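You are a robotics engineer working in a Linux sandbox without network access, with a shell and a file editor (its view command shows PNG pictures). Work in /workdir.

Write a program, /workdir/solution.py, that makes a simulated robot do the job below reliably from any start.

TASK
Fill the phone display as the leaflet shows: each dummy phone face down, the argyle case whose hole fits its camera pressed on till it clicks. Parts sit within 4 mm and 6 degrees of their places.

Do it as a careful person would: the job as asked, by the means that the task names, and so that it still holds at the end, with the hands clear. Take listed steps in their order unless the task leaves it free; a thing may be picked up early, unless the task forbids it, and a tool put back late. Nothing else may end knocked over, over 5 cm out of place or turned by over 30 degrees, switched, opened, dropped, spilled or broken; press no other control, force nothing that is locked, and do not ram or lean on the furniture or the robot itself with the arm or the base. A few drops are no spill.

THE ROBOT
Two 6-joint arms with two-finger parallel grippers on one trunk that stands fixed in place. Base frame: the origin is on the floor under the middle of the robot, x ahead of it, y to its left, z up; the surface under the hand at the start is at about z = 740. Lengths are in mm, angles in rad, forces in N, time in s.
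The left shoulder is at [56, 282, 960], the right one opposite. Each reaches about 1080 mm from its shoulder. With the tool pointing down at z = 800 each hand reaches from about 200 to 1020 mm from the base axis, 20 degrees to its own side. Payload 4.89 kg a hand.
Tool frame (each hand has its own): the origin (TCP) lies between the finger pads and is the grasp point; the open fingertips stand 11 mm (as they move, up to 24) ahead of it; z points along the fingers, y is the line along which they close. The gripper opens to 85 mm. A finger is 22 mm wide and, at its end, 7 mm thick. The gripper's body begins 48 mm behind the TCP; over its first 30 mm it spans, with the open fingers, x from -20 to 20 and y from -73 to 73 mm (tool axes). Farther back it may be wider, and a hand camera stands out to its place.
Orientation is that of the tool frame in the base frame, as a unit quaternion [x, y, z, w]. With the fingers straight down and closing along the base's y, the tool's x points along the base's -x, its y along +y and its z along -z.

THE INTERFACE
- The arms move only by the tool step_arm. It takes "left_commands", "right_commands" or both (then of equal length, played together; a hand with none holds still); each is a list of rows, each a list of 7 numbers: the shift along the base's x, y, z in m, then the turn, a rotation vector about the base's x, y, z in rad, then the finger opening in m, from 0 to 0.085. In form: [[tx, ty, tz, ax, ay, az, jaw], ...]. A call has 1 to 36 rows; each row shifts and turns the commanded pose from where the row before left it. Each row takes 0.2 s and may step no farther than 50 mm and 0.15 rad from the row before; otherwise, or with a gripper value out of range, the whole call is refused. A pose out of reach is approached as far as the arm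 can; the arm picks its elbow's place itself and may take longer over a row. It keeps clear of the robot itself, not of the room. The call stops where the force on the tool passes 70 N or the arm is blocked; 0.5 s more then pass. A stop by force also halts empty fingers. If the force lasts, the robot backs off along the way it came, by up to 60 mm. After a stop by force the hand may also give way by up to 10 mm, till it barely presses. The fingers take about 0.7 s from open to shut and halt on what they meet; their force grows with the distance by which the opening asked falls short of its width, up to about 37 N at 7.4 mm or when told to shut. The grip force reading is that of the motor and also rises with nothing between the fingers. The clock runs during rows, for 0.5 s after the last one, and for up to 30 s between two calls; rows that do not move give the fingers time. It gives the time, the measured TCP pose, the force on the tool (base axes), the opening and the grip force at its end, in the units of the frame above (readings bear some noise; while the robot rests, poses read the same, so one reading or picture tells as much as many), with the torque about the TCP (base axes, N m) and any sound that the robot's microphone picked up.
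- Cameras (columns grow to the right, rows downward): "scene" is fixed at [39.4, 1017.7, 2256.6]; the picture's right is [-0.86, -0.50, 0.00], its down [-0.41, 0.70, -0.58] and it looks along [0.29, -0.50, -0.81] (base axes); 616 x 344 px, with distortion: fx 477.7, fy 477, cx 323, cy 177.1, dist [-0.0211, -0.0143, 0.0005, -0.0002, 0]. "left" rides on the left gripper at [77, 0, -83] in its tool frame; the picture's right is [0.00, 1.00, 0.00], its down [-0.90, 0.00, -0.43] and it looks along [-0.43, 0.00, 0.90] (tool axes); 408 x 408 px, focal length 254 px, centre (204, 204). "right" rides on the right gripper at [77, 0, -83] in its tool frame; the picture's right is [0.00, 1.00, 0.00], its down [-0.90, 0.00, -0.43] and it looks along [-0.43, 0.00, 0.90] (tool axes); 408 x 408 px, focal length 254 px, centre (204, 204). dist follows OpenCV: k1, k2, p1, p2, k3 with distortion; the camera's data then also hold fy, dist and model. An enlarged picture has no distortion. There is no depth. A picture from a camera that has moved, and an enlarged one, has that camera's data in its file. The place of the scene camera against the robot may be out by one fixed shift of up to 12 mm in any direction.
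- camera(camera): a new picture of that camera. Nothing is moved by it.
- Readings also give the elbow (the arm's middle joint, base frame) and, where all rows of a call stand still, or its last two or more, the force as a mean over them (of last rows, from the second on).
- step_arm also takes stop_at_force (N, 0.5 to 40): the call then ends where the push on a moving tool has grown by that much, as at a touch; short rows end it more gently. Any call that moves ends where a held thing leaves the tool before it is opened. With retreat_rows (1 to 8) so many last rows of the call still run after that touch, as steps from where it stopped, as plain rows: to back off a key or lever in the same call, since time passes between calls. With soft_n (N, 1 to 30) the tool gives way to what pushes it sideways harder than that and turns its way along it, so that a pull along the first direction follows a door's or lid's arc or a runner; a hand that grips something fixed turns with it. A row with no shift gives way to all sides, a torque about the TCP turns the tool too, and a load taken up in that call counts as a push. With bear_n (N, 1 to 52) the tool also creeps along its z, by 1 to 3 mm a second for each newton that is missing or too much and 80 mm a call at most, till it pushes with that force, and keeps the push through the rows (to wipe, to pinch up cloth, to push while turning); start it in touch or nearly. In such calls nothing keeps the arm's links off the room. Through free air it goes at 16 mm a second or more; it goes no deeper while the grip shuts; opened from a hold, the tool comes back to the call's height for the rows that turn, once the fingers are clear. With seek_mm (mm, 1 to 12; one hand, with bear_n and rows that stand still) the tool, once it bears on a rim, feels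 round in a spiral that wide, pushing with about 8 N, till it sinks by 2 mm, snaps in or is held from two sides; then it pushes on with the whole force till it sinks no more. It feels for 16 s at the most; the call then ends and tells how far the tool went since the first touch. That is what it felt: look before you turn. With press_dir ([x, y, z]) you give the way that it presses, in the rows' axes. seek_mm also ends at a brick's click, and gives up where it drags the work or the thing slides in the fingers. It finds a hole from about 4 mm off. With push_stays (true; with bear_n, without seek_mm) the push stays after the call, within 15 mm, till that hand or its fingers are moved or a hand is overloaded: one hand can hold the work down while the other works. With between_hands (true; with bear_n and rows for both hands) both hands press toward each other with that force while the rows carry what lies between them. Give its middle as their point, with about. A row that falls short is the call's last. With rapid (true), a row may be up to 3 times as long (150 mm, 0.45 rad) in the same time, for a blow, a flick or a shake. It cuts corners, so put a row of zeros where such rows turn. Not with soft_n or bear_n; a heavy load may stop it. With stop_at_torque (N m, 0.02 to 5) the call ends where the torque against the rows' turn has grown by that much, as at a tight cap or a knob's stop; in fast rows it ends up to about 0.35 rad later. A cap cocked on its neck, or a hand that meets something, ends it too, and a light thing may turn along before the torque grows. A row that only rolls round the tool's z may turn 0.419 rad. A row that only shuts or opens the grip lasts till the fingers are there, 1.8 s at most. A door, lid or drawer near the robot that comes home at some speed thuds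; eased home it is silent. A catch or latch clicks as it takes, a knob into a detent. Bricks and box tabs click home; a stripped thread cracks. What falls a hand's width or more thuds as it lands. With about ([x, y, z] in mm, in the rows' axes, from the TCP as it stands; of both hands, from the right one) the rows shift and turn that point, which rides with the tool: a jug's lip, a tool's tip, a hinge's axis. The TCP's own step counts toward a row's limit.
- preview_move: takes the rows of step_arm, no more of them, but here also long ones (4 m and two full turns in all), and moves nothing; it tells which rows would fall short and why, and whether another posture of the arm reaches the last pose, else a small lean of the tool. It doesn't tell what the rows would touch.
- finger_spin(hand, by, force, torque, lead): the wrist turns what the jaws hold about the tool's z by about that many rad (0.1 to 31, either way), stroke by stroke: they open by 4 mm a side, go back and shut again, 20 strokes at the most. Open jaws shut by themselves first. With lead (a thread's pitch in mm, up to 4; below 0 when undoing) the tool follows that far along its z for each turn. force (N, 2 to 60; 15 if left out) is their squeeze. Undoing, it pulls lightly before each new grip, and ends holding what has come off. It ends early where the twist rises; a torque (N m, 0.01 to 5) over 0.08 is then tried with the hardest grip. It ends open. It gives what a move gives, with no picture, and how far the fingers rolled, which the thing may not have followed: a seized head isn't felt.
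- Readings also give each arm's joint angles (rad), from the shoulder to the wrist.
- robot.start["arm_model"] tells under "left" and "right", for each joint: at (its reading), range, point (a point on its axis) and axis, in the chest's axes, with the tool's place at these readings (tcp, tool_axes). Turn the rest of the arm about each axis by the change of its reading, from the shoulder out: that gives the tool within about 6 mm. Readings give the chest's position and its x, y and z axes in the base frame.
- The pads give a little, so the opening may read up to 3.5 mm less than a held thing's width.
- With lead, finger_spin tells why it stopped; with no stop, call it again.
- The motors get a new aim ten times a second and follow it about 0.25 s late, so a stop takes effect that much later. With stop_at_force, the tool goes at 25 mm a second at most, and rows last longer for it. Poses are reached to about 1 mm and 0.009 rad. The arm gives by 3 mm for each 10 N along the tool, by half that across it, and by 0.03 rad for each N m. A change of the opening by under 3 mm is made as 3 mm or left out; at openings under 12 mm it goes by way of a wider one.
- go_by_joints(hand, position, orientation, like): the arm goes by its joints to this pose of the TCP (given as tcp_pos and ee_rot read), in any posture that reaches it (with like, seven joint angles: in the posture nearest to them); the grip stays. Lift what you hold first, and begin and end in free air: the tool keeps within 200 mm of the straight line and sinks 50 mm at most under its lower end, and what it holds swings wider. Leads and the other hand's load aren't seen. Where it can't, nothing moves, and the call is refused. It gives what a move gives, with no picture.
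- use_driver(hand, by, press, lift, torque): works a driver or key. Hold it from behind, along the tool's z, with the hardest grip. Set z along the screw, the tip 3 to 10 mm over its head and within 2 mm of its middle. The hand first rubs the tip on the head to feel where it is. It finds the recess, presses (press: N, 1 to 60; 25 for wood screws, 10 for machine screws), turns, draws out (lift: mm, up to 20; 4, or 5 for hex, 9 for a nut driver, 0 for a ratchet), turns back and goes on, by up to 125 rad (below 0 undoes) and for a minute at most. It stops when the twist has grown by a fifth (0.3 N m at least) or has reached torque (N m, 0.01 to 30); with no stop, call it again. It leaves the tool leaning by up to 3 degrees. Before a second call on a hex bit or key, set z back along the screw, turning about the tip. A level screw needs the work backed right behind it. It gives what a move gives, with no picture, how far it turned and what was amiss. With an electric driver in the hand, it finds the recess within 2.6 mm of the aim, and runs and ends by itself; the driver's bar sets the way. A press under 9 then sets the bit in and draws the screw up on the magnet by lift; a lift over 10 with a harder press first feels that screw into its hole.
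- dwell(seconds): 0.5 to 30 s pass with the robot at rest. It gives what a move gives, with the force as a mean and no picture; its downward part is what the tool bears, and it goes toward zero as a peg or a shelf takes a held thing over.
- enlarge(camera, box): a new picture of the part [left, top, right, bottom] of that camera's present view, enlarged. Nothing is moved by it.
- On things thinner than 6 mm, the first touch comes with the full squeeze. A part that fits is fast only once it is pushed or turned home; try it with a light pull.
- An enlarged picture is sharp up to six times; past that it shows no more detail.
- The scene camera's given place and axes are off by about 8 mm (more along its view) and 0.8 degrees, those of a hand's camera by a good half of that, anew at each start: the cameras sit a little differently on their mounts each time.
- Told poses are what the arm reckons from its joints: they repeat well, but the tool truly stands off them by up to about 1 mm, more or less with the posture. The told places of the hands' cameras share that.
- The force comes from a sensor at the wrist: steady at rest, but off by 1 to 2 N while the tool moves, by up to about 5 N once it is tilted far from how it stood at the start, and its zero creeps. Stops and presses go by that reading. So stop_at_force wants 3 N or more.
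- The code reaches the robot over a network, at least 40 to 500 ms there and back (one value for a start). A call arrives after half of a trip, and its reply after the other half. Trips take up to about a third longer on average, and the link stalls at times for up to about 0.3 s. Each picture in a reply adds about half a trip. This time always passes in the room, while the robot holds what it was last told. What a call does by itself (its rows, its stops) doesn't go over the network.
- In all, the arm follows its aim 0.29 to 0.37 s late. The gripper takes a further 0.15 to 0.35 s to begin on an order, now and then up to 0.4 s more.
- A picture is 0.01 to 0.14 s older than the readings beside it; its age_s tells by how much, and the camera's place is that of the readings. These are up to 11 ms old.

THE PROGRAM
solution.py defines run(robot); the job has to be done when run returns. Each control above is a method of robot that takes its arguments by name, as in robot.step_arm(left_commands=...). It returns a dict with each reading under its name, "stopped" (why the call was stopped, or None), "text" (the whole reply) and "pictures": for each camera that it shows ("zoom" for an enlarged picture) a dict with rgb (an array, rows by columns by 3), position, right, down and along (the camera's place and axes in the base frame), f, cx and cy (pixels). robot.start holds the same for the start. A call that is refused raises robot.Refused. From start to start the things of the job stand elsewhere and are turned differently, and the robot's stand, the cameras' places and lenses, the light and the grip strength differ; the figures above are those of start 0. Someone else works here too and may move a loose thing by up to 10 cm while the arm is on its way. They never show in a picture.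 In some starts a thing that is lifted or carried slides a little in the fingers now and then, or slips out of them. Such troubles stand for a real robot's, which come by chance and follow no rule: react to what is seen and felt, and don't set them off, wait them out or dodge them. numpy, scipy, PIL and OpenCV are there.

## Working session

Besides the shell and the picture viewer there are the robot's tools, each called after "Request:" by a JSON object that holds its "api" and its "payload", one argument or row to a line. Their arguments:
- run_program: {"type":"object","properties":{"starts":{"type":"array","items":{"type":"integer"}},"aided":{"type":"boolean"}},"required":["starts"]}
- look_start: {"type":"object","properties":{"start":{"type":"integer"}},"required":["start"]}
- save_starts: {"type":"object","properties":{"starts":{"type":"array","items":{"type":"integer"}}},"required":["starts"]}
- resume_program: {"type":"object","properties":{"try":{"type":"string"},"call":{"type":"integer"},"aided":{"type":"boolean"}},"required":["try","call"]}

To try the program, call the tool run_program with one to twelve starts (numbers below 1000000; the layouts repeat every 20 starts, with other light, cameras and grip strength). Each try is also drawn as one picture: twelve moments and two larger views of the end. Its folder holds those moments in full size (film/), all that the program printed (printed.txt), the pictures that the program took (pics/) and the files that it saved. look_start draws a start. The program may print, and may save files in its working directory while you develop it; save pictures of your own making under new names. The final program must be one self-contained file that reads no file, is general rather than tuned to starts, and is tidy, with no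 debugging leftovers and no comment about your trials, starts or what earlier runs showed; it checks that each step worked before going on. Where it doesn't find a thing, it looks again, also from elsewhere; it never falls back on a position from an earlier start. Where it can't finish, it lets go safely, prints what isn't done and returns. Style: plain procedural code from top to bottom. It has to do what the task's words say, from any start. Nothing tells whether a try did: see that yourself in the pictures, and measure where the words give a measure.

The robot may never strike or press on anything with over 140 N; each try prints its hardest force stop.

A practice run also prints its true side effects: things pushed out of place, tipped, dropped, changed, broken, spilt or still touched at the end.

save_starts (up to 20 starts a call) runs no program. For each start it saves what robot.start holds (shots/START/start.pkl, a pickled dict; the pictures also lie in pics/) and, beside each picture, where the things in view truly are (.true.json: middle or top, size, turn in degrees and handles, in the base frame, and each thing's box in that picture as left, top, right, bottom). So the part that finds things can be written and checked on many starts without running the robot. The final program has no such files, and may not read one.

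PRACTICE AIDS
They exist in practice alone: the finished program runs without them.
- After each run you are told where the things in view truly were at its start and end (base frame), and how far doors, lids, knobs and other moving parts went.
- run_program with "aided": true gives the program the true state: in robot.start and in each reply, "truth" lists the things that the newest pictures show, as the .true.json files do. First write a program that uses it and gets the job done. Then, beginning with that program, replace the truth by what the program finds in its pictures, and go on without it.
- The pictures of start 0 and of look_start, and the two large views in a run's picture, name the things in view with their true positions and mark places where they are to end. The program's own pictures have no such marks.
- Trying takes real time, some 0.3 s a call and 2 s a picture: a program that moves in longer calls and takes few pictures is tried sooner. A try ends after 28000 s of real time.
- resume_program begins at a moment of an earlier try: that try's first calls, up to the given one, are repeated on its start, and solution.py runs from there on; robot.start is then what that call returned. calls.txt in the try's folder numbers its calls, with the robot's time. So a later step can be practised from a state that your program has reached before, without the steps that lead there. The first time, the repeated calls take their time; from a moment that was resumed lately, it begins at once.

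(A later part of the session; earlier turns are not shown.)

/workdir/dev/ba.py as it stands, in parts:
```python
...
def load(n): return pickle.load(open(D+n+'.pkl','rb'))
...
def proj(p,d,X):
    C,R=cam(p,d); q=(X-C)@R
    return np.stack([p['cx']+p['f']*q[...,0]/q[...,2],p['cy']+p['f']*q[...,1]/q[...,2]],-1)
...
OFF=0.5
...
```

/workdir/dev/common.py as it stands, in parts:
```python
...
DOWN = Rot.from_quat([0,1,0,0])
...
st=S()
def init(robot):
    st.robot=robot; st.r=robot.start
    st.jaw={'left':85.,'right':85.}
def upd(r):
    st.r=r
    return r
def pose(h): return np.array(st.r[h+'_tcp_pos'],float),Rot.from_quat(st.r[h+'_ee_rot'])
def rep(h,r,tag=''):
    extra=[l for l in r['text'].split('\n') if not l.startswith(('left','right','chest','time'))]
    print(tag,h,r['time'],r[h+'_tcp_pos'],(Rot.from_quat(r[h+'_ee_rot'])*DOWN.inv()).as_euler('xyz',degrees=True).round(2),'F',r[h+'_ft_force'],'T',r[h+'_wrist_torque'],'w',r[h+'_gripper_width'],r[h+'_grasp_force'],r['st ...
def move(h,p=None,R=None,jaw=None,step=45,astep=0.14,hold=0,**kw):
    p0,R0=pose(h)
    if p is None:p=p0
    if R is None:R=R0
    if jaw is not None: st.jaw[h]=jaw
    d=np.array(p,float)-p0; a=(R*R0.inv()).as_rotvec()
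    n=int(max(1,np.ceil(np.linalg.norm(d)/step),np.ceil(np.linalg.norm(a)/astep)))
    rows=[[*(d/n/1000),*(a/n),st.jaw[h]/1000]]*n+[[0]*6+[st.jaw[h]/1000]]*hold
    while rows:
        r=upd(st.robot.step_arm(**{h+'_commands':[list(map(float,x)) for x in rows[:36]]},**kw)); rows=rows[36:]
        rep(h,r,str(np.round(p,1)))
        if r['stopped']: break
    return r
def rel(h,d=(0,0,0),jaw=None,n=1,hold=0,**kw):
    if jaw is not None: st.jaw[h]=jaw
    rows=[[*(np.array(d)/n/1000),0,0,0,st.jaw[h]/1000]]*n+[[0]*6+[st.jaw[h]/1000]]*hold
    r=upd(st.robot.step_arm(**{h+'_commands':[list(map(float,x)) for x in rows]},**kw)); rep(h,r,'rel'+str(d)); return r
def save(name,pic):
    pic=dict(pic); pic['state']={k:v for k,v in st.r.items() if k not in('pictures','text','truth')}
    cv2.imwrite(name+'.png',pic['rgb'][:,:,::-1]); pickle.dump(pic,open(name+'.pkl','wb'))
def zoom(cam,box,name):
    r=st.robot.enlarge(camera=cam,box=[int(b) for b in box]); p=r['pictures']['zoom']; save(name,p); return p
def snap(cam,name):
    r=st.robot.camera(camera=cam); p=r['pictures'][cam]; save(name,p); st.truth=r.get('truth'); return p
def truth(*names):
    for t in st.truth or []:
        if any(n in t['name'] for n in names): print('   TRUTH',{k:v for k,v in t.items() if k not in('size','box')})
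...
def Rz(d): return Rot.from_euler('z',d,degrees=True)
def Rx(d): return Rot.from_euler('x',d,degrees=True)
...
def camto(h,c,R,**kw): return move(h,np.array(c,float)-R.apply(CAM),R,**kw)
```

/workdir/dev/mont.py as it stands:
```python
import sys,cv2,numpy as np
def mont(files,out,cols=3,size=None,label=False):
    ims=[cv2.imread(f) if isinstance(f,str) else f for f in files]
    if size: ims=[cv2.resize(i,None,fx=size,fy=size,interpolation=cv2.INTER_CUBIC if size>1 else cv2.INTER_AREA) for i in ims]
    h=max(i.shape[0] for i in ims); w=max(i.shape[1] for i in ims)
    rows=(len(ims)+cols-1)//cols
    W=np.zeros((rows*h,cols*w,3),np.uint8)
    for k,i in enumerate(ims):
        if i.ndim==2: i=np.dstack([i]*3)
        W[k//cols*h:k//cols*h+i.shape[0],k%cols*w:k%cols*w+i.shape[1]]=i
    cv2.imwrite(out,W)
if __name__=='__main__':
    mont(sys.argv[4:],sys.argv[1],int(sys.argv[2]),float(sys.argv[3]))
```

View /tmp/m.png

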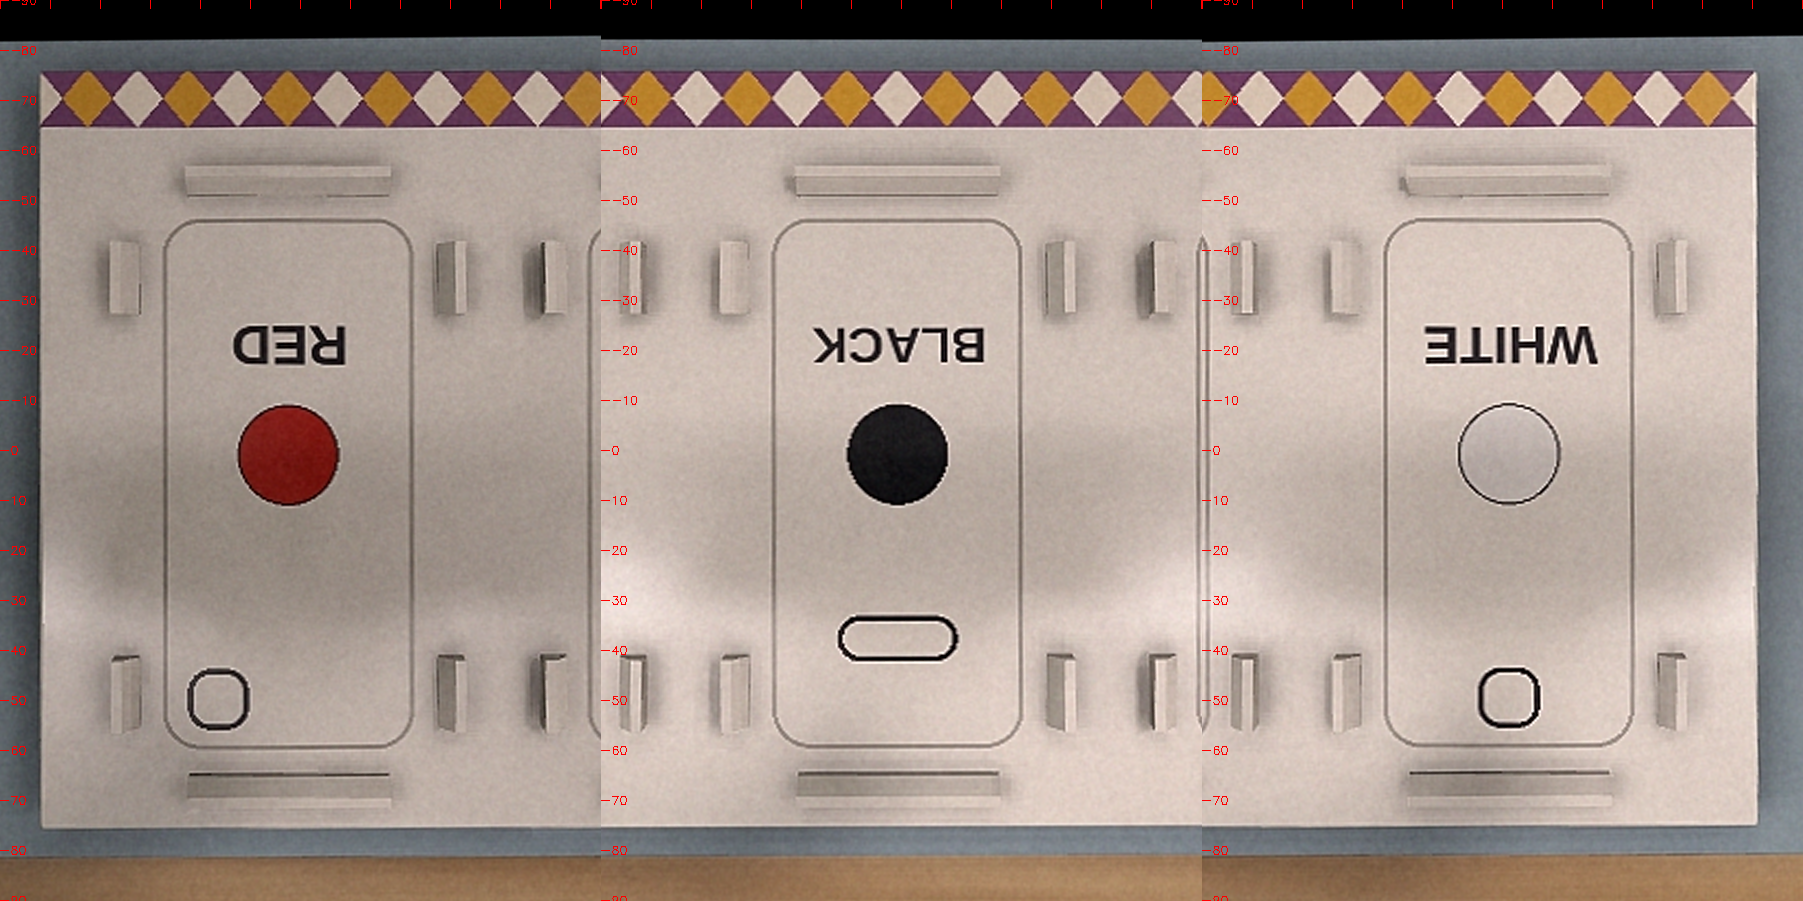

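```bash
cd /workdir; cat > /tmp/b.py <<'E'
import sys; sys.path.insert(0,'/workdir/dev')
from ba import *
x=np.load('/tmp/cal.npy'); d=x[:6]
def rect2(p,d,c,yaw,z,hx,hy,res):
    xs=np.arange(-hx,hx+1e-6,res); ys=np.arange(-hy,hy+1e-6,res)
    a,b=np.meshgrid(xs,ys,indexing='ij'); cs,sn=np.cos(np.radians(yaw)),np.sin(np.radians(yaw))
    X=np.stack([c[0]+a*cs-b*sn,c[1]+a*sn+b*cs,z+0*a],-1)
    uv=(proj(p,d,X)-OFF).astype(np.float32)
    return cv2.remap(p['rgb'],uv[...,0],uv[...,1],cv2.INTER_CUBIC)
ims=[]
for n,X,yaw in [('green',(403,419),-3),('red',(403,333),1),('white',(403,247),3),('black',(403,161),-2),('pink',(403,69),-2),('clear',(403,-17),2),('grey',(403,-103),3),('purple',(403,-189),-1)]:
    im=rect2(load(n+'0z'),d,(X[0]-.3,X[1]-.6),yaw,760,62,35,1/6)[:,:,::-1].copy()
    for t in range(-60,61,10):
        v=int((t+62)*6); cv2.line(im,(0,v),(420,v),(0,255,255)) if t%50==0 or t in(30,40) else None
        u=int((t+35)*6); cv2.line(im,(u,0),(u,745),(0,255,255)) if abs(t)<=30 else None
    ims.append(im)
mont(ims,'/tmp/m.png',4)
E
python3 /tmp/b.py
```

```text
(no output)
```

View /tmp/m.png

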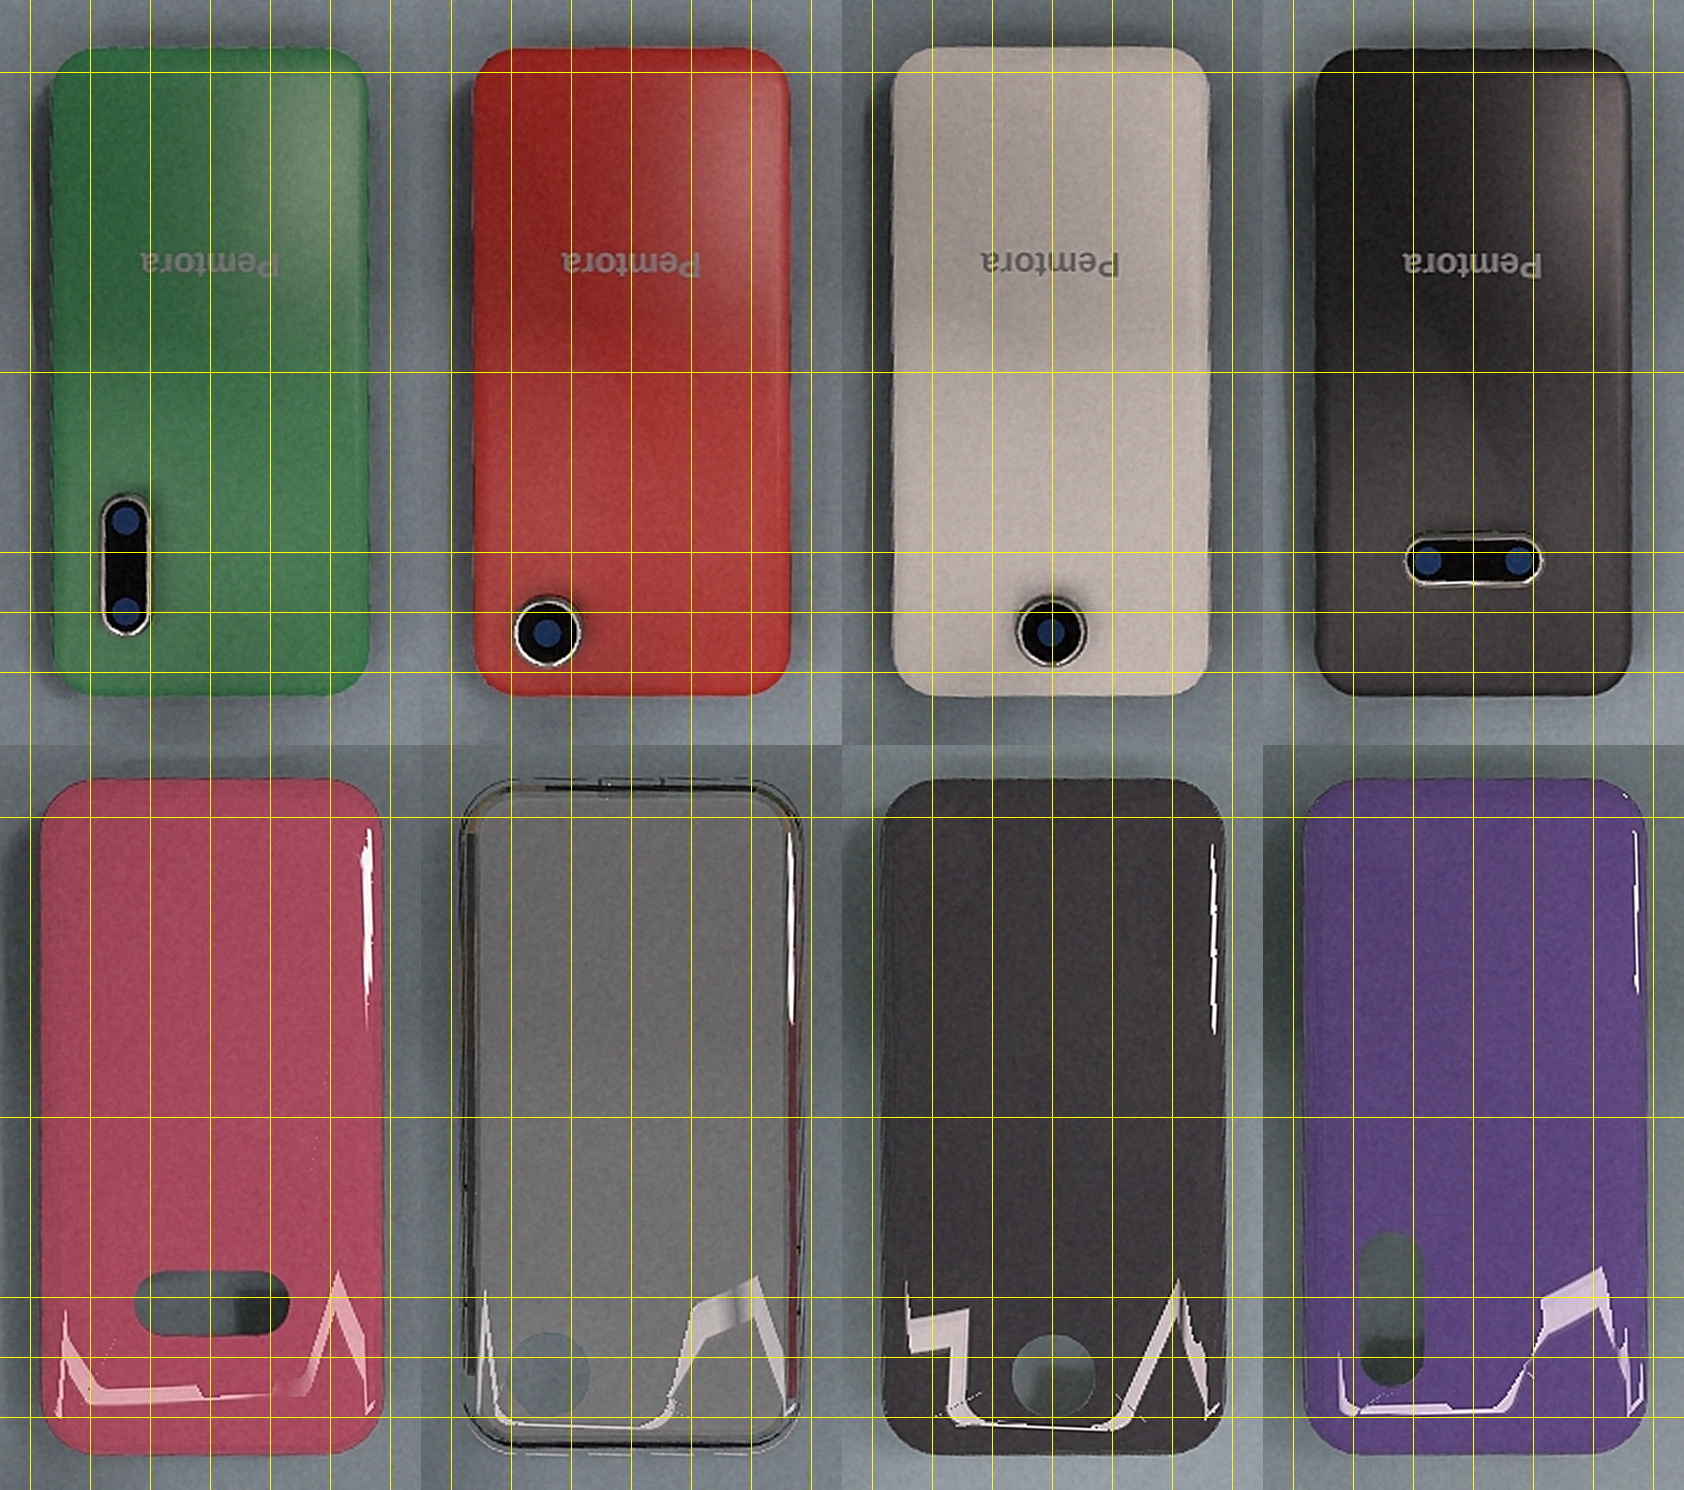

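```bash
cd /workdir; python3 - <<'E'
s=open('dev/common.py').read()
s=s.replace("""    st.jaw={'left':85.,'right':85.}
""","""    st.jaw={'left':85.,'right':85.}
    st.cmd={h:pose(h) for h in('left','right')}
""")
s=s.replace("""    p0,R0=pose(h)
    if p is None:p=p0""","""    p0,R0=st.cmd[h]
    if p is None:p=p0""")
s=s.replace("""        if r['stopped']: break
    return r""","""        if r['stopped']: break
    st.cmd[h]=(np.array(p,float),R)
    if r['stopped']:
        u=d/np.linalg.norm(d); st.cmd[h]=(p0+u*((pose(h)[0]-p0)@u),R)
    return r""")
s=s[:s.index('def rel')]+"""def rel(h,d=(0,0,0),jaw=None,n=1,hold=0,**kw):
    d=np.array(d,float)
    return move(h,st.cmd[h][0]+d,None,jaw,step=max(np.linalg.norm(d)/n,1e-3)*1.0001,hold=hold,**kw)
"""+s[s.index('def save'):]
s=s.replace("r['stopped'],extra)","(r['stopped'] or '')[:18],[e for e in extra if not e.startswith('stopped in')])")
open('dev/common.py','w').write(s)
E
cat dev/common.py > solution.py; cat >> solution.py <<'E'
def prev(h,p,R):
    p0,R0=st.cmd[h]
    try:
        r=st.robot.preview_move(**{h+'_commands':[[*map(float,(np.array(p)-p0)/1000),*map(float,(R*R0.inv()).as_rotvec()),0.085]]})
        print('PREV',h,p,{k:v for k,v in r.items() if k not in('truth',)})
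    except st.robot.Refused as e: print('REF',e)
def run(robot):
    init(robot)
    h='left'
    prev(h,[400,200,770],DOWN)
    prev(h,[265,371,770],DOWN)
    prev(h,[880,-55,780],DOWN)
    prev(h,[400,200,770],Rz(179)*DOWN)
    prev('right',[265,371,770],DOWN)
    Rs=Rx(60)*Rz(-90)*DOWN
    move('right',[500,-400,1050],DOWN)
    move(h,[540,200,1000],DOWN)
    R=Rz(-2)*DOWN
    move(h,[403,161,850],R,jaw=72,hold=2)
    move(h,[403,161,770.5],R,hold=2)
    rel(h,jaw=0)
    move(h,[403,161,830],R)
    move(h,[580,115,830],DOWN,hold=2)
    along=Rs.apply([-0.4304,0,0.9027]); print(along)
    camto('right',np.array([580,115,815])-along*200,Rs,hold=2)
    snap('right','s0'); zoom('right',[120,120,288,288],'s0z')
    move(h,[580,115,790],DOWN,hold=2)
    rel(h,(0,0,-20),n=10,stop_at_force=4)
    snap(h,'a6');truth('black')
    rel(h,jaw=66)
    move(h,[580,115,850],DOWN,hold=2)
    snap(h,'a7');truth('black')
    move(h,[403,69,850],R,jaw=74,hold=2)
    move(h,[403,69,771],R,hold=2)
    rel(h,jaw=0)
    move(h,[403,69,830],R)
    move(h,[580,115,830],DOWN,hold=2)
    snap('right','s1'); zoom('right',[120,120,288,288],'s1z')
    for k,(dx,dy,a) in enumerate([(0,0,0),(1,0,0),(-2,0,0),(3,0,0),(0,0,0),(0,1,0),(0,-2,0),(0,3,0),(0,0,0),(0,0,2),(0,0,-3),(0,0,0)]):
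        print('## offset',dx,dy,a)
        move(h,[580+dx,115+dy,798],Rz(a)*DOWN,hold=2)
        rel(h,(0,0,-22),n=11,stop_at_force=6)
        snap(h,f'b{k}');truth('black','pink')
        zoom('right',[120,150,288,318],f'sb{k}')
        move(h,[580+dx,115+dy,800],Rz(a)*DOWN)
    move(h,[580,115,798],DOWN,hold=2)
    rel(h,(0,0,-25),n=12,stop_at_force=25)
    snap(h,'c');truth('black','pink')
    zoom('right',[120,150,288,318],f'sc')
    rel(h,jaw=70)
    move(h,[580,115,850],DOWN,hold=2)
    snap(h,'b7');truth('black','pink')
    zoom('right',[120,150,288,318],f'sd')
E
```

```text
(no output)
```

Request:
{"api": "run_program", "payload": {
  "starts": [9],
  "aided": true
}}

```text
start 9: the program ran to its end; ended at 105 s after 96 calls; force stops 0; side effects: none; picture: runs/006_start9/film.png
truly, at the start (base frame, mm): white dummy phone middle [403.0, 247.0, 755.0], turned -87.0 degrees; gold dummy phone middle [313.0, 539.0, 752.0], turned 179.0 degrees; black dummy phone middle [403.0, 161.0, 755.0], turned -92.0 degrees; green dummy phone middle [403.0, 419.0, 755.0], turned -93.0 degrees; red dummy phone middle [403.0, 333.0, 755.0], turned -89.0 degrees; small grey argyle case middle [403.0, -103.0, 754.0], turned -87.0 degrees; small blue argyle case middle [382.0, -310.0, 754.0], turned 165.0 degrees; small pink argyle case middle [403.0, 69.0, 754.0], turned -92.0 degrees; small purple argyle case middle [403.0, -189.0, 754.0], turned -91.0 degrees; small clear argyle case middle [403.0, -17.0, 754.0], turned -88.0 degrees; leaflet middle [790.0, 115.0, 873.0], turned -90.0 degrees; phone display middle [573.0, 115.0, 755.0], turned -90.0 degrees; phone work mat middle [495.0, 115.0, 744.0], turned -90.0 degrees; purple t-shirt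 middle [818.0, -468.0, 784.0], its own corners (two of the hem, then the upper outer ends) [[912.0, -460.0, 743.0], [808.0, -487.0, 742.0], [899.0, -339.0, 752.0], [887.0, -527.0, 741.0]], the middle of its top edge [708.0, -436.0, 744.0], 12% lying open
truly, at the end (base frame, mm): white dummy phone middle [403.0, 247.0, 755.0], turned -87.0 degrees; gold dummy phone middle [313.0, 539.0, 752.0], turned 179.0 degrees; black dummy phone middle [580.0, 115.0, 764.0], turned -90.0 degrees; green dummy phone middle [403.0, 419.0, 755.0], turned -93.0 degrees; red dummy phone middle [403.0, 333.0, 755.0], turned -89.0 degrees; small blue argyle case middle [382.0, -310.0, 754.0], turned 165.0 degrees; small pink argyle case middle [580.0, 115.0, 765.0], turned -90.0 degrees; small clear argyle case middle [403.0, -17.0, 754.0], turned -88.0 degrees; phone display middle [573.0, 115.0, 755.0], turned -90.0 degrees; phone work mat middle [495.0, 115.0, 744.0], turned -90.0 degrees; leaflet middle [790.0, 115.0, 873.0], turned -90.0 degrees
: -88.0, 'tilt': 0, 'foot_top_z': [766.0, 780.0]}
[580 115 800] left 85.8 [579.4, 115.6, 799.8] [ 0.34 -0.01  2.06] F [0.1, -0.1, -1.0] T [0.0, 0.02, -0.01] w 58.0 44.3  []
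## offset 0 0 -3
[580 115 798] left 87.2 [579.4, 115.8, 797.9] [ 0.34  0.01 -2.75] F [-0.4, -0.1, -0.2] T [0.02, -0.05, 0.0] w 58.0 45.0  []
[580. 115. 776.] left 89.3 [580.3, 115.8, 789.9] [ 0.47 -0.33 -2.41] F [0.3, -0.1, -0.3] T [0.08, 0.0, 0.02] w 58.0 44.6 stopped in row 7 ( []
   TRUTH {'name': 'black dummy phone', 'centre': [580.0, 116.0, 764.0], 'yaw': -90.0, 'tilt': 0, 'foot_top_z': [757.0, 771.0]}
   TRUTH {'name': 'small pink argyle case', 'centre': [581.0, 116.0, 774.0], 'yaw': -93.0, 'tilt': 1, 'foot_top_z': [767.0, 780.0]}
[580 115 800] left 90.7 [579.6, 115.1, 800.0] [ 0.    0.   -2.98] F [0.7, -1.5, -1.4] T [0.21, 0.11, 0.0] w 58.0 44.4  []
## offset 0 0 0
[580 115 798] left 92.1 [579.6, 115.2, 797.8] [0.   0.   0.11] F [-0.1, -0.8, -1.0] T [0.1, 0.0, 0.0] w 58.0 44.4  []
[580. 115. 776.] left 94.3 [579.9, 115.7, 788.7] [0.   0.   0.11] F [0.1, 0.2, -0.9] T [-0.02, 0.02, 0.0] w 58.0 44.6 stopped in row 8 ( []
   TRUTH {'name': 'black dummy phone', 'centre': [580.0, 115.0, 764.0], 'yaw': -90.0, 'tilt': 0, 'foot_top_z': [757.0, 771.0]}
   TRUTH {'name': 'small pink argyle case', 'centre': [580.0, 116.0, 772.0], 'yaw': -90.0, 'tilt': 0, 'foot_top_z': [765.0, 779.0]}
[580 115 800] left 95.8 [579.2, 114.9, 799.1] [ 0.11 -0.    0.11] F [0.8, -0.4, -1.3] T [0.04, 0.13, 0.0] w 58.0 44.4  []
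[580 115 798] left 97.2 [579.5, 115.2, 797.4] [0.   0.   0.11] F [1.5, -0.1, -1.4] T [-0.01, 0.21, 0.0] w 58.0 44.4  []
[580. 115. 773.] left 100.4 [580.1, 115.0, 781.1] [ 0.11 -0.11  0.11] F [-4.8, 1.5, 21.3] T [0.16, 0.17, 0.0] w 58.0 45.0  []
   TRUTH {'name': 'black dummy phone', 'centre': [580.0, 115.0, 764.0], 'yaw': -90.0, 'tilt': 0, 'foot_top_z': [757.0, 771.0]}
   TRUTH {'name': 'small pink argyle case', 'centre': [580.0, 115.0, 765.0], 'yaw': -90.0, 'tilt': 0, 'foot_top_z': [758.0, 771.0]}
[580. 115. 773.] left 103.0 [580.2, 115.0, 781.6] [0.   0.   0.11] F [0.3, -0.4, 0.0] T [0.06, 0.06, 0.01] w 70.8 0.0  []
[580 115 850] left 104.7 [579.5, 115.5, 849.5] [0.   0.   0.11] F [-0.2, -0.4, -0.7] T [0.06, -0.02, 0.0] w 70.8 0.1  []
   TRUTH {'name': 'black dummy phone', 'centre': [580.0, 115.0, 764.0], 'yaw': -90.0, 'tilt': 0, 'foot_top_z': [757.0, 771.0]}
   TRUTH {'name': 'small pink argyle case', 'centre': [580.0, 115.0, 765.0], 'yaw': -90.0, 'tilt': 0, 'foot_top_z': [759.0, 771.0]}
```

```bash
cd /workdir/runs/006_start9; head -5 printed.txt | cut -c1-1200; tail -n +6 printed.txt | sed "s/dummy phone//; s/argyle case//; s/left //; s/TRUTH {'name': //; s/ T \[.*\] w/ w/; s/'//g" | grep -v "800\] " | head -66| cut -c1-150;  python3 ../../dev/mont.py /tmp/m.png 4 1 s0z.png s1z.png sb0.png sb3.png sb7.png sc.png sd.png b7.png
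```

```text
PREV left [400, 200, 770] {'stopped': None, 'text': 'every row is in reach', 'every row is in reach': '', 'pictures': {}}
PREV left [265, 371, 770] {'stopped': None, 'text': "left hand would fall short: row 1 (row 1: the arm would meet the robot's body; short by 63.0 mm and 0.0 rad; another posture of the arm reaches the last pose)", 'left hand would fall short': "row 1 (row 1: the arm would meet the robot's body; short by 63.0 mm and 0.0 rad; another posture of the arm reaches the last pose)", 'pictures': {}}
PREV left [880, -55, 780] {'stopped': None, 'text': 'left hand would fall short: row 1 (row 1: joint 3 at its end (1 is at the shoulder); short by 31.0 mm and 0.0 rad; no clear posture reaches the last pose from here; it does with the tool turned by [0.0, -0.524, 0.0] rad about the base axes)', 'left hand would fall short': 'row 1 (row 1: joint 3 at its end (1 is at the shoulder); short by 31.0 mm and 0.0 rad; no clear posture reaches the last pose from here; it does with the tool turned by [0.0, -0.524, 0.0] rad about the base axes)', 'pictures': {}}
PREV left [400, 200, 770] {'stopped': None, 'text': 'left hand would fall short: row 1 (row 1: joint 6 at its end (1 is at the shoulder); short by 34.0 mm and 0.279 rad; another posture of the arm reaches the last pose)', 'left hand would fall short': 'row 1 (row 1: joint 6 at its end (1 is at the shoulder); short by 34.0 mm and 0.279 rad; another posture of the arm reaches the last pose)', 'pictures': {}}
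PREV right [265, 371, 770] {'stopped': None, 'text': 'every row is in reach', 'every row is in reach': '', 'pictures': {}}
[ 500 -400 1050] right 2.5 [499.9, -399.9, 1050.2] [0.23 0.   0.  ] F [0.1, -0.8, -0.1] w 85.2 0.1  []
[ 540  200 1000] 4.1 [539.9, 199.8, 1000.2] [ 0.   -0.11  0.  ] F [0.2, 0.1, -0.3] w 85.2 0.1  []
[403 161 850] 6.3 [402.9, 161.3, 850.5] [ 0.34  0.12 -1.83] F [0.4, -0.2, 0.0] w 72.4 0.1  []
[403.  161.  770.5] 7.9 [402.8, 161.6, 769.8] [ 0.11  0.   -1.95] F [0.2, -0.5, 0.1] w 72.4 0.1  []
[403.  161.  770.5] 10.2 [402.9, 161.6, 770.0] [ 0.12 -0.11 -1.95] F [0.2, -0.3, -0.3] w 54.0 44.7  []
[403 161 830] 11.5 [402.4, 161.5, 829.8] [ 0.11  0.   -1.95] F [0.1, -0.4, -1.8] w 54.0 44.6  []
[580 115 830] 13.7 [579.3, 115.4, 829.7] [-0.11 -0.23 -0.11] F [-0.3, 0.0, -1.1] w 54.0 44.5  []
[ 5.97299987e-17  5.66561132e-01 -8.24087334e-01]
[580.   35.1 871.6] right 17.7 [580.0, 35.1, 872.2] [  0.22  59.98 -89.78] F [-1.3, -1.6, -1.0] w 85.2 0.2  []
[580 115 790] 19.5 [579.2, 115.0, 789.9] [-0.11 -0.23 -0.11] F [0.1, -0.1, -0.4] w 54.0 44.2  []
[580. 115. 770.] 21.7 [579.3, 115.2, 779.3] [ 0.   -0.11 -0.11] F [-0.3, -0.4, 1.1] w 54.0 45.0 stopped in row 8 ( []
   black , centre: [580.0, 115.0, 764.0], yaw: -90.0, tilt: 0, foot_top_z: [757.0, 771.0]}
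[580.  115.  779.3] 23.3 [579.3, 115.2, 779.4] [-0.11 -0.11 -0.11] F [0.0, -0.3, 1.0] w 66.0 0.2  []
[580 115 850] 24.9 [579.0, 115.3, 850.3] [-0.11 -0.11 -0.11] F [0.0, -0.8, -0.3] w 66.0 0.0  []
   black , centre: [580.0, 115.0, 764.0], yaw: -90.0, tilt: 0, foot_top_z: [757.0, 771.0]}
[403  69 850] 27.3 [402.4, 69.2, 849.9] [ 0.01 -0.34 -1.83] F [0.6, 0.2, -0.6] w 74.0 0.0  []
[403  69 771] 28.9 [402.6, 68.9, 770.9] [ 0.12 -0.11 -1.95] F [0.7, -0.6, -0.2] w 74.0 0.0  []
[403.  69. 771.] 31.2 [402.6, 68.9, 771.0] [ 0.   -0.11 -1.95] F [0.6, -0.7, -0.1] w 58.0 44.8  []
[403  69 830] 32.5 [402.0, 69.3, 830.7] [ 0.12 -0.11 -1.95] F [-0.2, -0.3, -1.0] w 58.0 44.2  []
[580 115 830] 34.7 [579.7, 115.0, 829.8] [ 0.11 -0.11 -0.11] F [0.0, -0.6, -0.2] w 58.0 44.3  []
## offset 0 0 0
[580 115 798] 36.5 [579.5, 114.9, 798.0] [ 0.11 -0.11 -0.11] F [-0.4, -1.3, 0.1] w 58.0 44.7  []
[580. 115. 776.] 39.5 [579.6, 114.8, 781.5] [ 0.11 -0.11 -0.11] F [0.0, -0.6, 1.2] w 58.0 44.7 stopped in row 11  []
   black , centre: [580.0, 115.0, 764.0], yaw: -90.0, tilt: 0, foot_top_z: [757.0, 771.0]}
   small pink , centre: [580.0, 115.0, 765.0], yaw: -90.0, tilt: 0, foot_top_z: [759.0, 772.0]}
## offset 1 0 0
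[581 115 798] 42.3 [581.0, 115.0, 797.7] [ 0.11 -0.11 -0.11] F [0.1, -1.1, -0.9] w 58.0 44.6  []
[581. 115. 776.] 44.4 [580.3, 115.0, 788.2] [ 0.11 -0.11 -0.11] F [0.8, -0.6, -0.5] w 58.0 44.8 stopped in row 7 ( []
   black , centre: [580.0, 115.0, 764.0], yaw: -90.0, tilt: 0, foot_top_z: [757.0, 771.0]}
   small pink , centre: [581.0, 115.0, 772.0], yaw: -90.0, tilt: 0, foot_top_z: [765.0, 778.0]}
## offset -2 0 0
[578 115 798] 47.2 [578.2, 115.1, 797.8] [ 0.11 -0.11 -0.11] F [0.1, -0.5, -0.6] w 58.0 44.9  []
[578. 115. 776.] 49.5 [578.6, 115.1, 788.2] [ 0.23 -0.23 -0.12] F [-0.5, -0.2, -1.6] w 58.0 44.7 stopped in row 8 ( []
   black , centre: [579.0, 115.0, 764.0], yaw: -90.0, tilt: 0, foot_top_z: [757.0, 771.0]}
   small pink , centre: [579.0, 115.0, 772.0], yaw: -90.0, tilt: 0, foot_top_z: [765.0, 778.0]}
## offset 3 0 0
[583 115 798] 52.4 [582.5, 114.8, 798.0] [ 0.23 -0.23 -0.12] F [0.2, -0.7, -0.5] w 58.0 44.1  []
[583. 115. 776.] 54.1 [582.4, 115.1, 791.6] [ 0.23 -0.23 -0.12] F [0.6, -0.1, 0.3] w 58.0 44.4 stopped in row 6 ( []
   black , centre: [579.0, 115.0, 764.0], yaw: -90.0, tilt: 0, foot_top_z: [757.0, 771.0]}
   small pink , centre: [583.0, 115.0, 775.0], yaw: -90.0, tilt: 0, foot_top_z: [768.0, 782.0]}
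## offset 0 0 0
[580 115 798] 56.9 [580.0, 115.1, 798.2] [ 0.23 -0.23 -0.12] F [0.0, -0.5, -1.3] w 58.0 43.9  []
[580. 115. 776.] 59.1 [579.8, 115.3, 787.5] [ 0.    0.   -0.11] F [0.6, -0.3, -0.5] w 58.0 44.7 stopped in row 8 ( []
   black , centre: [580.0, 115.0, 764.0], yaw: -90.0, tilt: 0, foot_top_z: [757.0, 771.0]}
   small pink , centre: [580.0, 115.0, 771.0], yaw: -90.0, tilt: 0, foot_top_z: [764.0, 778.0]}
## offset 0 1 0
[580 116 798] 62.0 [580.1, 116.1, 798.6] [ 0.    0.   -0.11] F [0.6, 0.2, -1.2] w 58.0 44.5  []
[580. 116. 776.] 64.3 [579.7, 115.7, 787.6] [ 0.11  0.   -0.11] F [0.6, -0.1, -0.2] w 58.0 44.8 stopped in row 8 ( []
   black , centre: [580.0, 116.0, 764.0], yaw: -90.0, tilt: 0, foot_top_z: [757.0, 771.0]}
   small pink , centre: [580.0, 116.0, 771.0], yaw: -90.0, tilt: 0, foot_top_z: [764.0, 778.0]}
## offset 0 -2 0
[580 113 798] 67.1 [579.5, 113.7, 798.2] [ 0.    0.   -0.11] F [0.0, -0.5, -0.2] w 58.0 44.5  []
[580. 113. 776.] 69.3 [579.6, 114.2, 789.2] [ 0.34 -0.11 -0.11] F [0.3, -0.6, -0.1] w 58.0 44.9 stopped in row 8 ( []
   black , centre: [580.0, 116.0, 764.0], yaw: -90.0, tilt: 0, foot_top_z: [757.0, 771.0]}
   small pink , centre: [580.0, 114.0, 773.0], yaw: -90.0, tilt: 0, foot_top_z: [766.0, 779.0]}
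## offset 0 3 0
[580 118 798] 72.2 [579.8, 118.3, 798.4] [-0.11  0.11 -0.11] F [0.2, -1.0, -0.4] w 58.0 43.8  []
[580. 118. 776.] 74.3 [579.6, 118.0, 789.2] [-0.11 -0.   -0.11] F [0.5, -0.8, -0.1] w 58.0 44.6 stopped in row 8 ( []
   black , centre: [580.0, 116.0, 764.0], yaw: -90.0, tilt: 0, foot_top_z: [757.0, 771.0]}
   small pink , centre: [580.0, 118.0, 773.0], yaw: -90.0, tilt: 0, foot_top_z: [766.0, 779.0]}
## offset 0 0 0
[580 115 798] 77.2 [579.9, 115.2, 797.6] [-0.11  0.11 -0.11] F [0.7, -0.2, -0.2] w 58.0 44.7  []
[580. 115. 776.] 79.5 [580.1, 116.1, 788.0] [ 0.34 -0.    0.23] F [0.2, -0.3, 0.4] w 58.0 44.4 stopped in row 8 ( []
   black , centre: [580.0, 116.0, 764.0], yaw: -90.0, tilt: 0, foot_top_z: [757.0, 771.0]}
   small pink , centre: [580.0, 116.0, 772.0], yaw: -90.0, tilt: 0, foot_top_z: [765.0, 779.0]}
## offset 0 0 2
```

View /tmp/m.png

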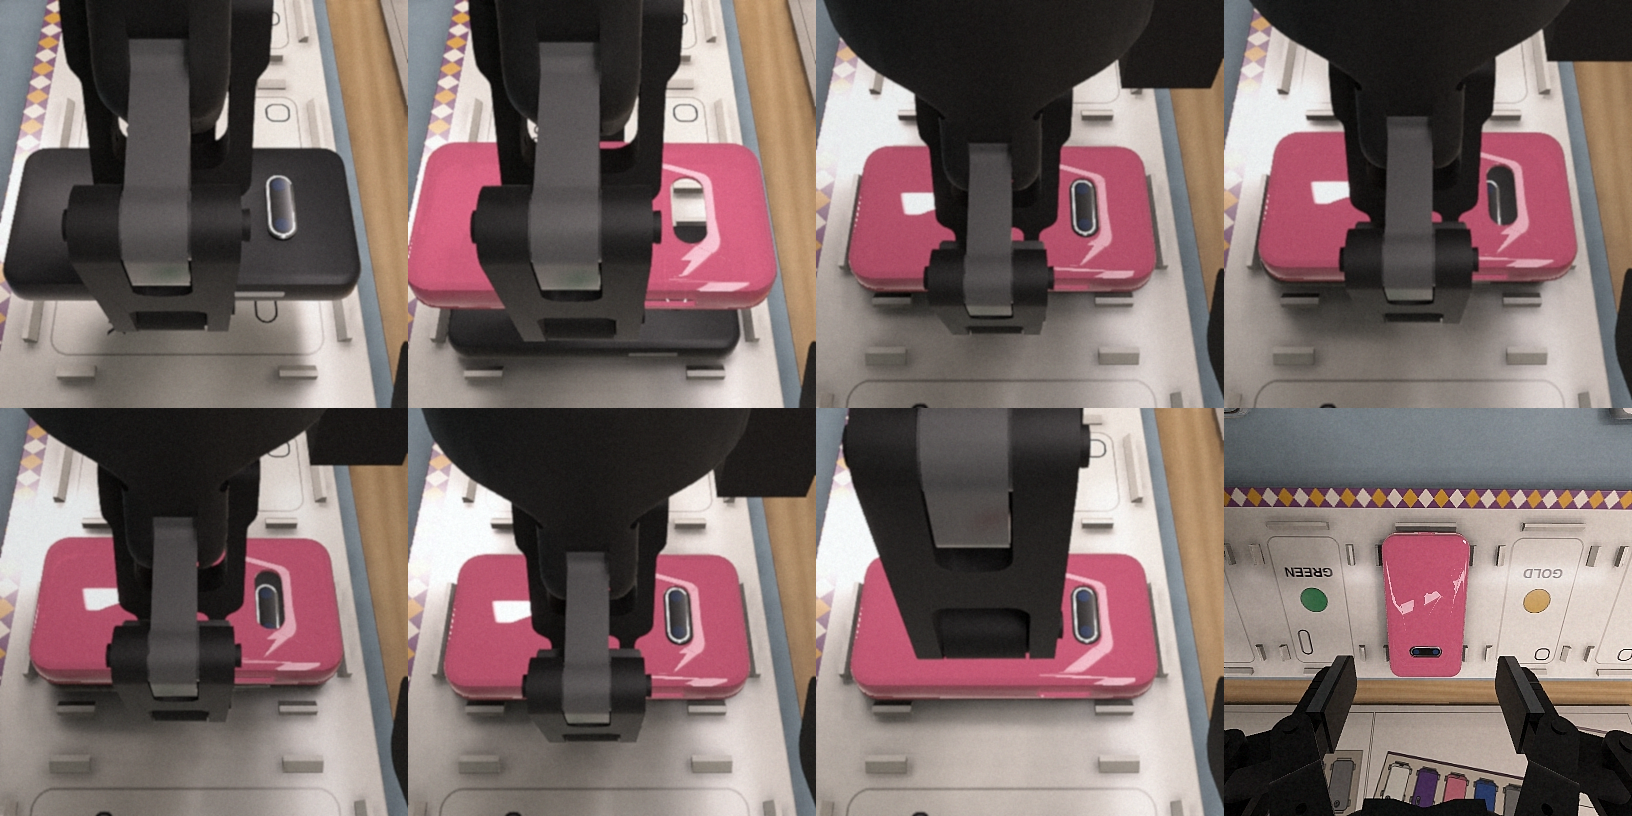

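```bash
cd /workdir; cat dev/common.py > solution.py; cat >> solution.py <<'E'
def fetch(h,x,y,yaw,z,jaw):
    R=Rz(yaw+90)*DOWN
    move(h,[x,y,830],R,jaw=jaw,hold=1)
    move(h,[x,y,z],R,hold=1)
    rel(h,jaw=0)
    move(h,[x,y,820],R)
def run(robot):
    init(robot)
    h='left'
    move('right',[450,-550,1050],DOWN)
    move(h,[540,200,1000],DOWN)
    for n,x,y,yaw,sy in [('white',403,247,-87,285),('black',403,161,-92,115),('green',403,419,-93,30),('red',403,333,-89,-55)]:
        fetch(h,x,y,yaw,770.5,72)
        move(h,[580,sy,820],DOWN)
        snap(h,n+'_h')
        move(h,[580,sy,786],DOWN,hold=2)
        snap(h,n+'_l')
        rel(h,(0,0,-12),n=6,stop_at_force=4)
        rel(h,jaw=66)
        move(h,[580,sy,830],DOWN,hold=1)
        snap(h,n+'_p');truth(n)
    for k,(n,ph,x,y,yaw,sy) in enumerate([('grey','white',403,-103,-87,285),('pink','black',403,69,-92,115),('purple','green',403,-189,-91,30),('clear','red',403,-17,-88,-55)]):
        print('#####',n,k)
        fetch(h,x,y,yaw,771,74)
        snap(h,n+'_m')
        move(h,[580,sy,820],DOWN)
        snap(h,n+'_h'); zoom(h,[84,124,324,364],n+'_hz')
        move(h,[581.5,sy-1.5,797],DOWN,hold=2)
        snap(h,n+'_l');truth(n,ph); zoom(h,[84,124,324,364],n+'_lz')
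        if k==0:
            for i in range(9):
                r=rel(h,(0,0,-3),hold=1)
                snap(h,'x');truth(n,ph)
                if r[h+'_ft_force'][2]>38 or 'snap' in r['text']: break
        if k==1:
            rel(h,(0,0,-10),n=5,stop_at_force=3)
            r=rel(h,n=1,hold=3,bear_n=35,seek_mm=3)
        if k==2:
            rel(h,(0,0,-10),n=5,stop_at_force=3)
            r=rel(h,n=1,hold=12,bear_n=35,soft_n=2)
        if k==3:
            rel(h,(0,0,-10),n=5,stop_at_force=3)
            rel(h,jaw=70)
            snap(h,'x');truth(n,ph)
            move(h,[580,sy,805],DOWN)
            rel(h,jaw=20)
            rel(h,(0,0,-12),n=6,stop_at_force=3)
            r=rel(h,n=1,hold=12,bear_n=35)
        snap(h,'x');truth(n,ph)
        if k<3: 
            st.cmd[h]=pose(h)
            rel(h,jaw=70)
        rel(h,(0,0,60))
        snap(h,n+'_p');truth(n,ph)
        move(h,[500,sy,850],DOWN,hold=1)
        print('drift',pose(h)[0]-st.cmd[h][0]); st.cmd[h]=pose(h)
E
```

```text
(no output)
```

Request:
{"api": "run_program", "payload": {
  "starts": [9],
  "aided": true
}}

```text
start 9: the program crashed; ended at 97 s after 82 calls; force stops 0; side effects: none; picture: runs/007_start9/film.png
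truly, at the start (base frame, mm): white dummy phone middle [403.0, 247.0, 755.0], turned -87.0 degrees; gold dummy phone middle [313.0, 539.0, 752.0], turned 179.0 degrees; black dummy phone middle [403.0, 161.0, 755.0], turned -92.0 degrees; green dummy phone middle [403.0, 419.0, 755.0], turned -93.0 degrees; red dummy phone middle [403.0, 333.0, 755.0], turned -89.0 degrees; small grey argyle case middle [403.0, -103.0, 754.0], turned -87.0 degrees; small blue argyle case middle [382.0, -310.0, 754.0], turned 165.0 degrees; small pink argyle case middle [403.0, 69.0, 754.0], turned -92.0 degrees; small purple argyle case middle [403.0, -189.0, 754.0], turned -91.0 degrees; small clear argyle case middle [403.0, -17.0, 754.0], turned -88.0 degrees; leaflet middle [790.0, 115.0, 873.0], turned -90.0 degrees; phone display middle [573.0, 115.0, 755.0], turned -90.0 degrees; phone work mat middle [495.0, 115.0, 744.0], turned -90.0 degrees; purple t-shirt middle [818.0, -468.0, 784.0], its own corners (two of the hem, then the upper outer ends) [[912.0, -460.0, 743.0], [808.0, -487.0, 742.0], [899.0, -339.0, 752.0], [887.0, -527.0, 741.0]], the middle of its top edge [708.0, -436.0, 744.0], 12% lying open
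truly, at the end (base frame, mm): white dummy phone middle [582.0, 284.0, 765.0], turned -90.0 degrees; gold dummy phone middle [313.0, 539.0, 752.0], turned 179.0 degrees; black dummy phone middle [581.0, 115.0, 764.0], turned -90.0 degrees; green dummy phone middle [581.0, 30.0, 764.0], turned -90.0 degrees; red dummy phone middle [581.0, -55.0, 764.0], turned -90.0 degrees; small grey argyle case middle [582.0, 284.0, 765.0], turned -90.0 degrees; small blue argyle case middle [382.0, -310.0, 754.0], turned 165.0 degrees; small pink argyle case middle [403.0, 69.0, 754.0], turned -92.0 degrees; small purple argyle case middle [403.0, -189.0, 754.0], turned -91.0 degrees; small clear argyle case middle [403.0, -17.0, 754.0], turned -88.0 degrees; phone display middle [573.0, 115.0, 755.0], turned -90.0 degrees; phone work mat middle [495.0, 115.0, 744.0], turned -90.0 degrees; leaflet middle [790.0, 115.0, 873.0], turned -90.0 degrees; blue polishing cloth middle [759.0, 624.0, 758.0], its own corners [[699.0, 697.0, 749.0], [737.0, 615.0, 741.0], [746.0, 569.0, 744.0], [812.0, 704.0, 741.0]], 26% lying open
2 [581.6, 284.0, 781.1] [ 0.12 -0.57 -0.23] F [-4.4, -0.2, 12.2] T [0.07, -0.1, -0.11] w 58.0 44.7  []
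   TRUTH {'name': 'white dummy phone', 'centre': [581.0, 284.0, 764.0], 'yaw': -90.0, 'tilt': 0, 'foot_top_z': [757.0, 771.0]}
   TRUTH {'name': 'small grey argyle case', 'centre': [581.0, 284.0, 765.0], 'yaw': -90.0, 'tilt': 1, 'foot_top_z': [758.0, 772.0]}
[581.5 283.5 773. ] left 92.6 [581.6, 284.0, 780.8] [ 0.12 -0.69 -0.23] F [-6.4, 0.3, 19.9] T [0.04, -0.07, -0.11] w 58.0 44.7  []
   TRUTH {'name': 'white dummy phone', 'centre': [582.0, 284.0, 764.0], 'yaw': -90.0, 'tilt': 0, 'foot_top_z': [757.0, 771.0]}
   TRUTH {'name': 'small grey argyle case', 'centre': [582.0, 284.0, 765.0], 'yaw': -90.0, 'tilt': 1, 'foot_top_z': [758.0, 772.0]}
[581.5 283.5 770. ] left 94.0 [581.7, 284.2, 780.2] [ 0.   -0.46 -0.23] F [-7.8, 0.4, 26.5] T [0.07, 0.03, -0.07] w 58.0 44.9  ['heard: snap']
   TRUTH {'name': 'white dummy phone', 'centre': [582.0, 284.0, 765.0], 'yaw': -90.0, 'tilt': 1, 'foot_top_z': [757.0, 772.0]}
   TRUTH {'name': 'small grey argyle case', 'centre': [582.0, 284.0, 764.0], 'yaw': -90.0, 'tilt': 1, 'foot_top_z': [757.0, 772.0]}
   TRUTH {'name': 'white dummy phone', 'centre': [582.0, 284.0, 765.0], 'yaw': -90.0, 'tilt': 1, 'foot_top_z': [757.0, 772.0]}
   TRUTH {'name': 'small grey argyle case', 'centre': [582.0, 284.0, 764.0], 'yaw': -90.0, 'tilt': 1, 'foot_top_z': [757.0, 772.0]}
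[581.7 284.2 780.2] left 96.7 [581.7, 284.2, 780.5] [ 0.   -0.46 -0.23] F [0.3, -0.9, 0.2] T [0.13, 0.05, 0.0] w 70.8 0.0  []
Traceback (most recent call last):
  File "solution.py", line 103, in run
    rel(h,(0,0,60))
    ~~~^^^^^^^^^^^^
  File "solution.py", line 35, in rel
    return move(h,st.cmd[h][0]+d,None,jaw,step=max(np.linalg.norm(d)/n,1e-3)*1.0001,hold=hold,**kw)
  File "solution.py", line 26, in move
    r=upd(st.robot.step_arm(**{h+'_commands':[list(map(float,x)) for x in rows[:36]]},**kw)); rows=rows[36:]
          ~~~~~~~~~~~~~~~~~^^^^^^^^^^^^^^^^^^^^^^^^^^^^^^^^^^^^^^^^^^^^^^^^^^^^^^^^^^^^^^^^
Refused: row 1 steps farther than a row can; nothing moved
```

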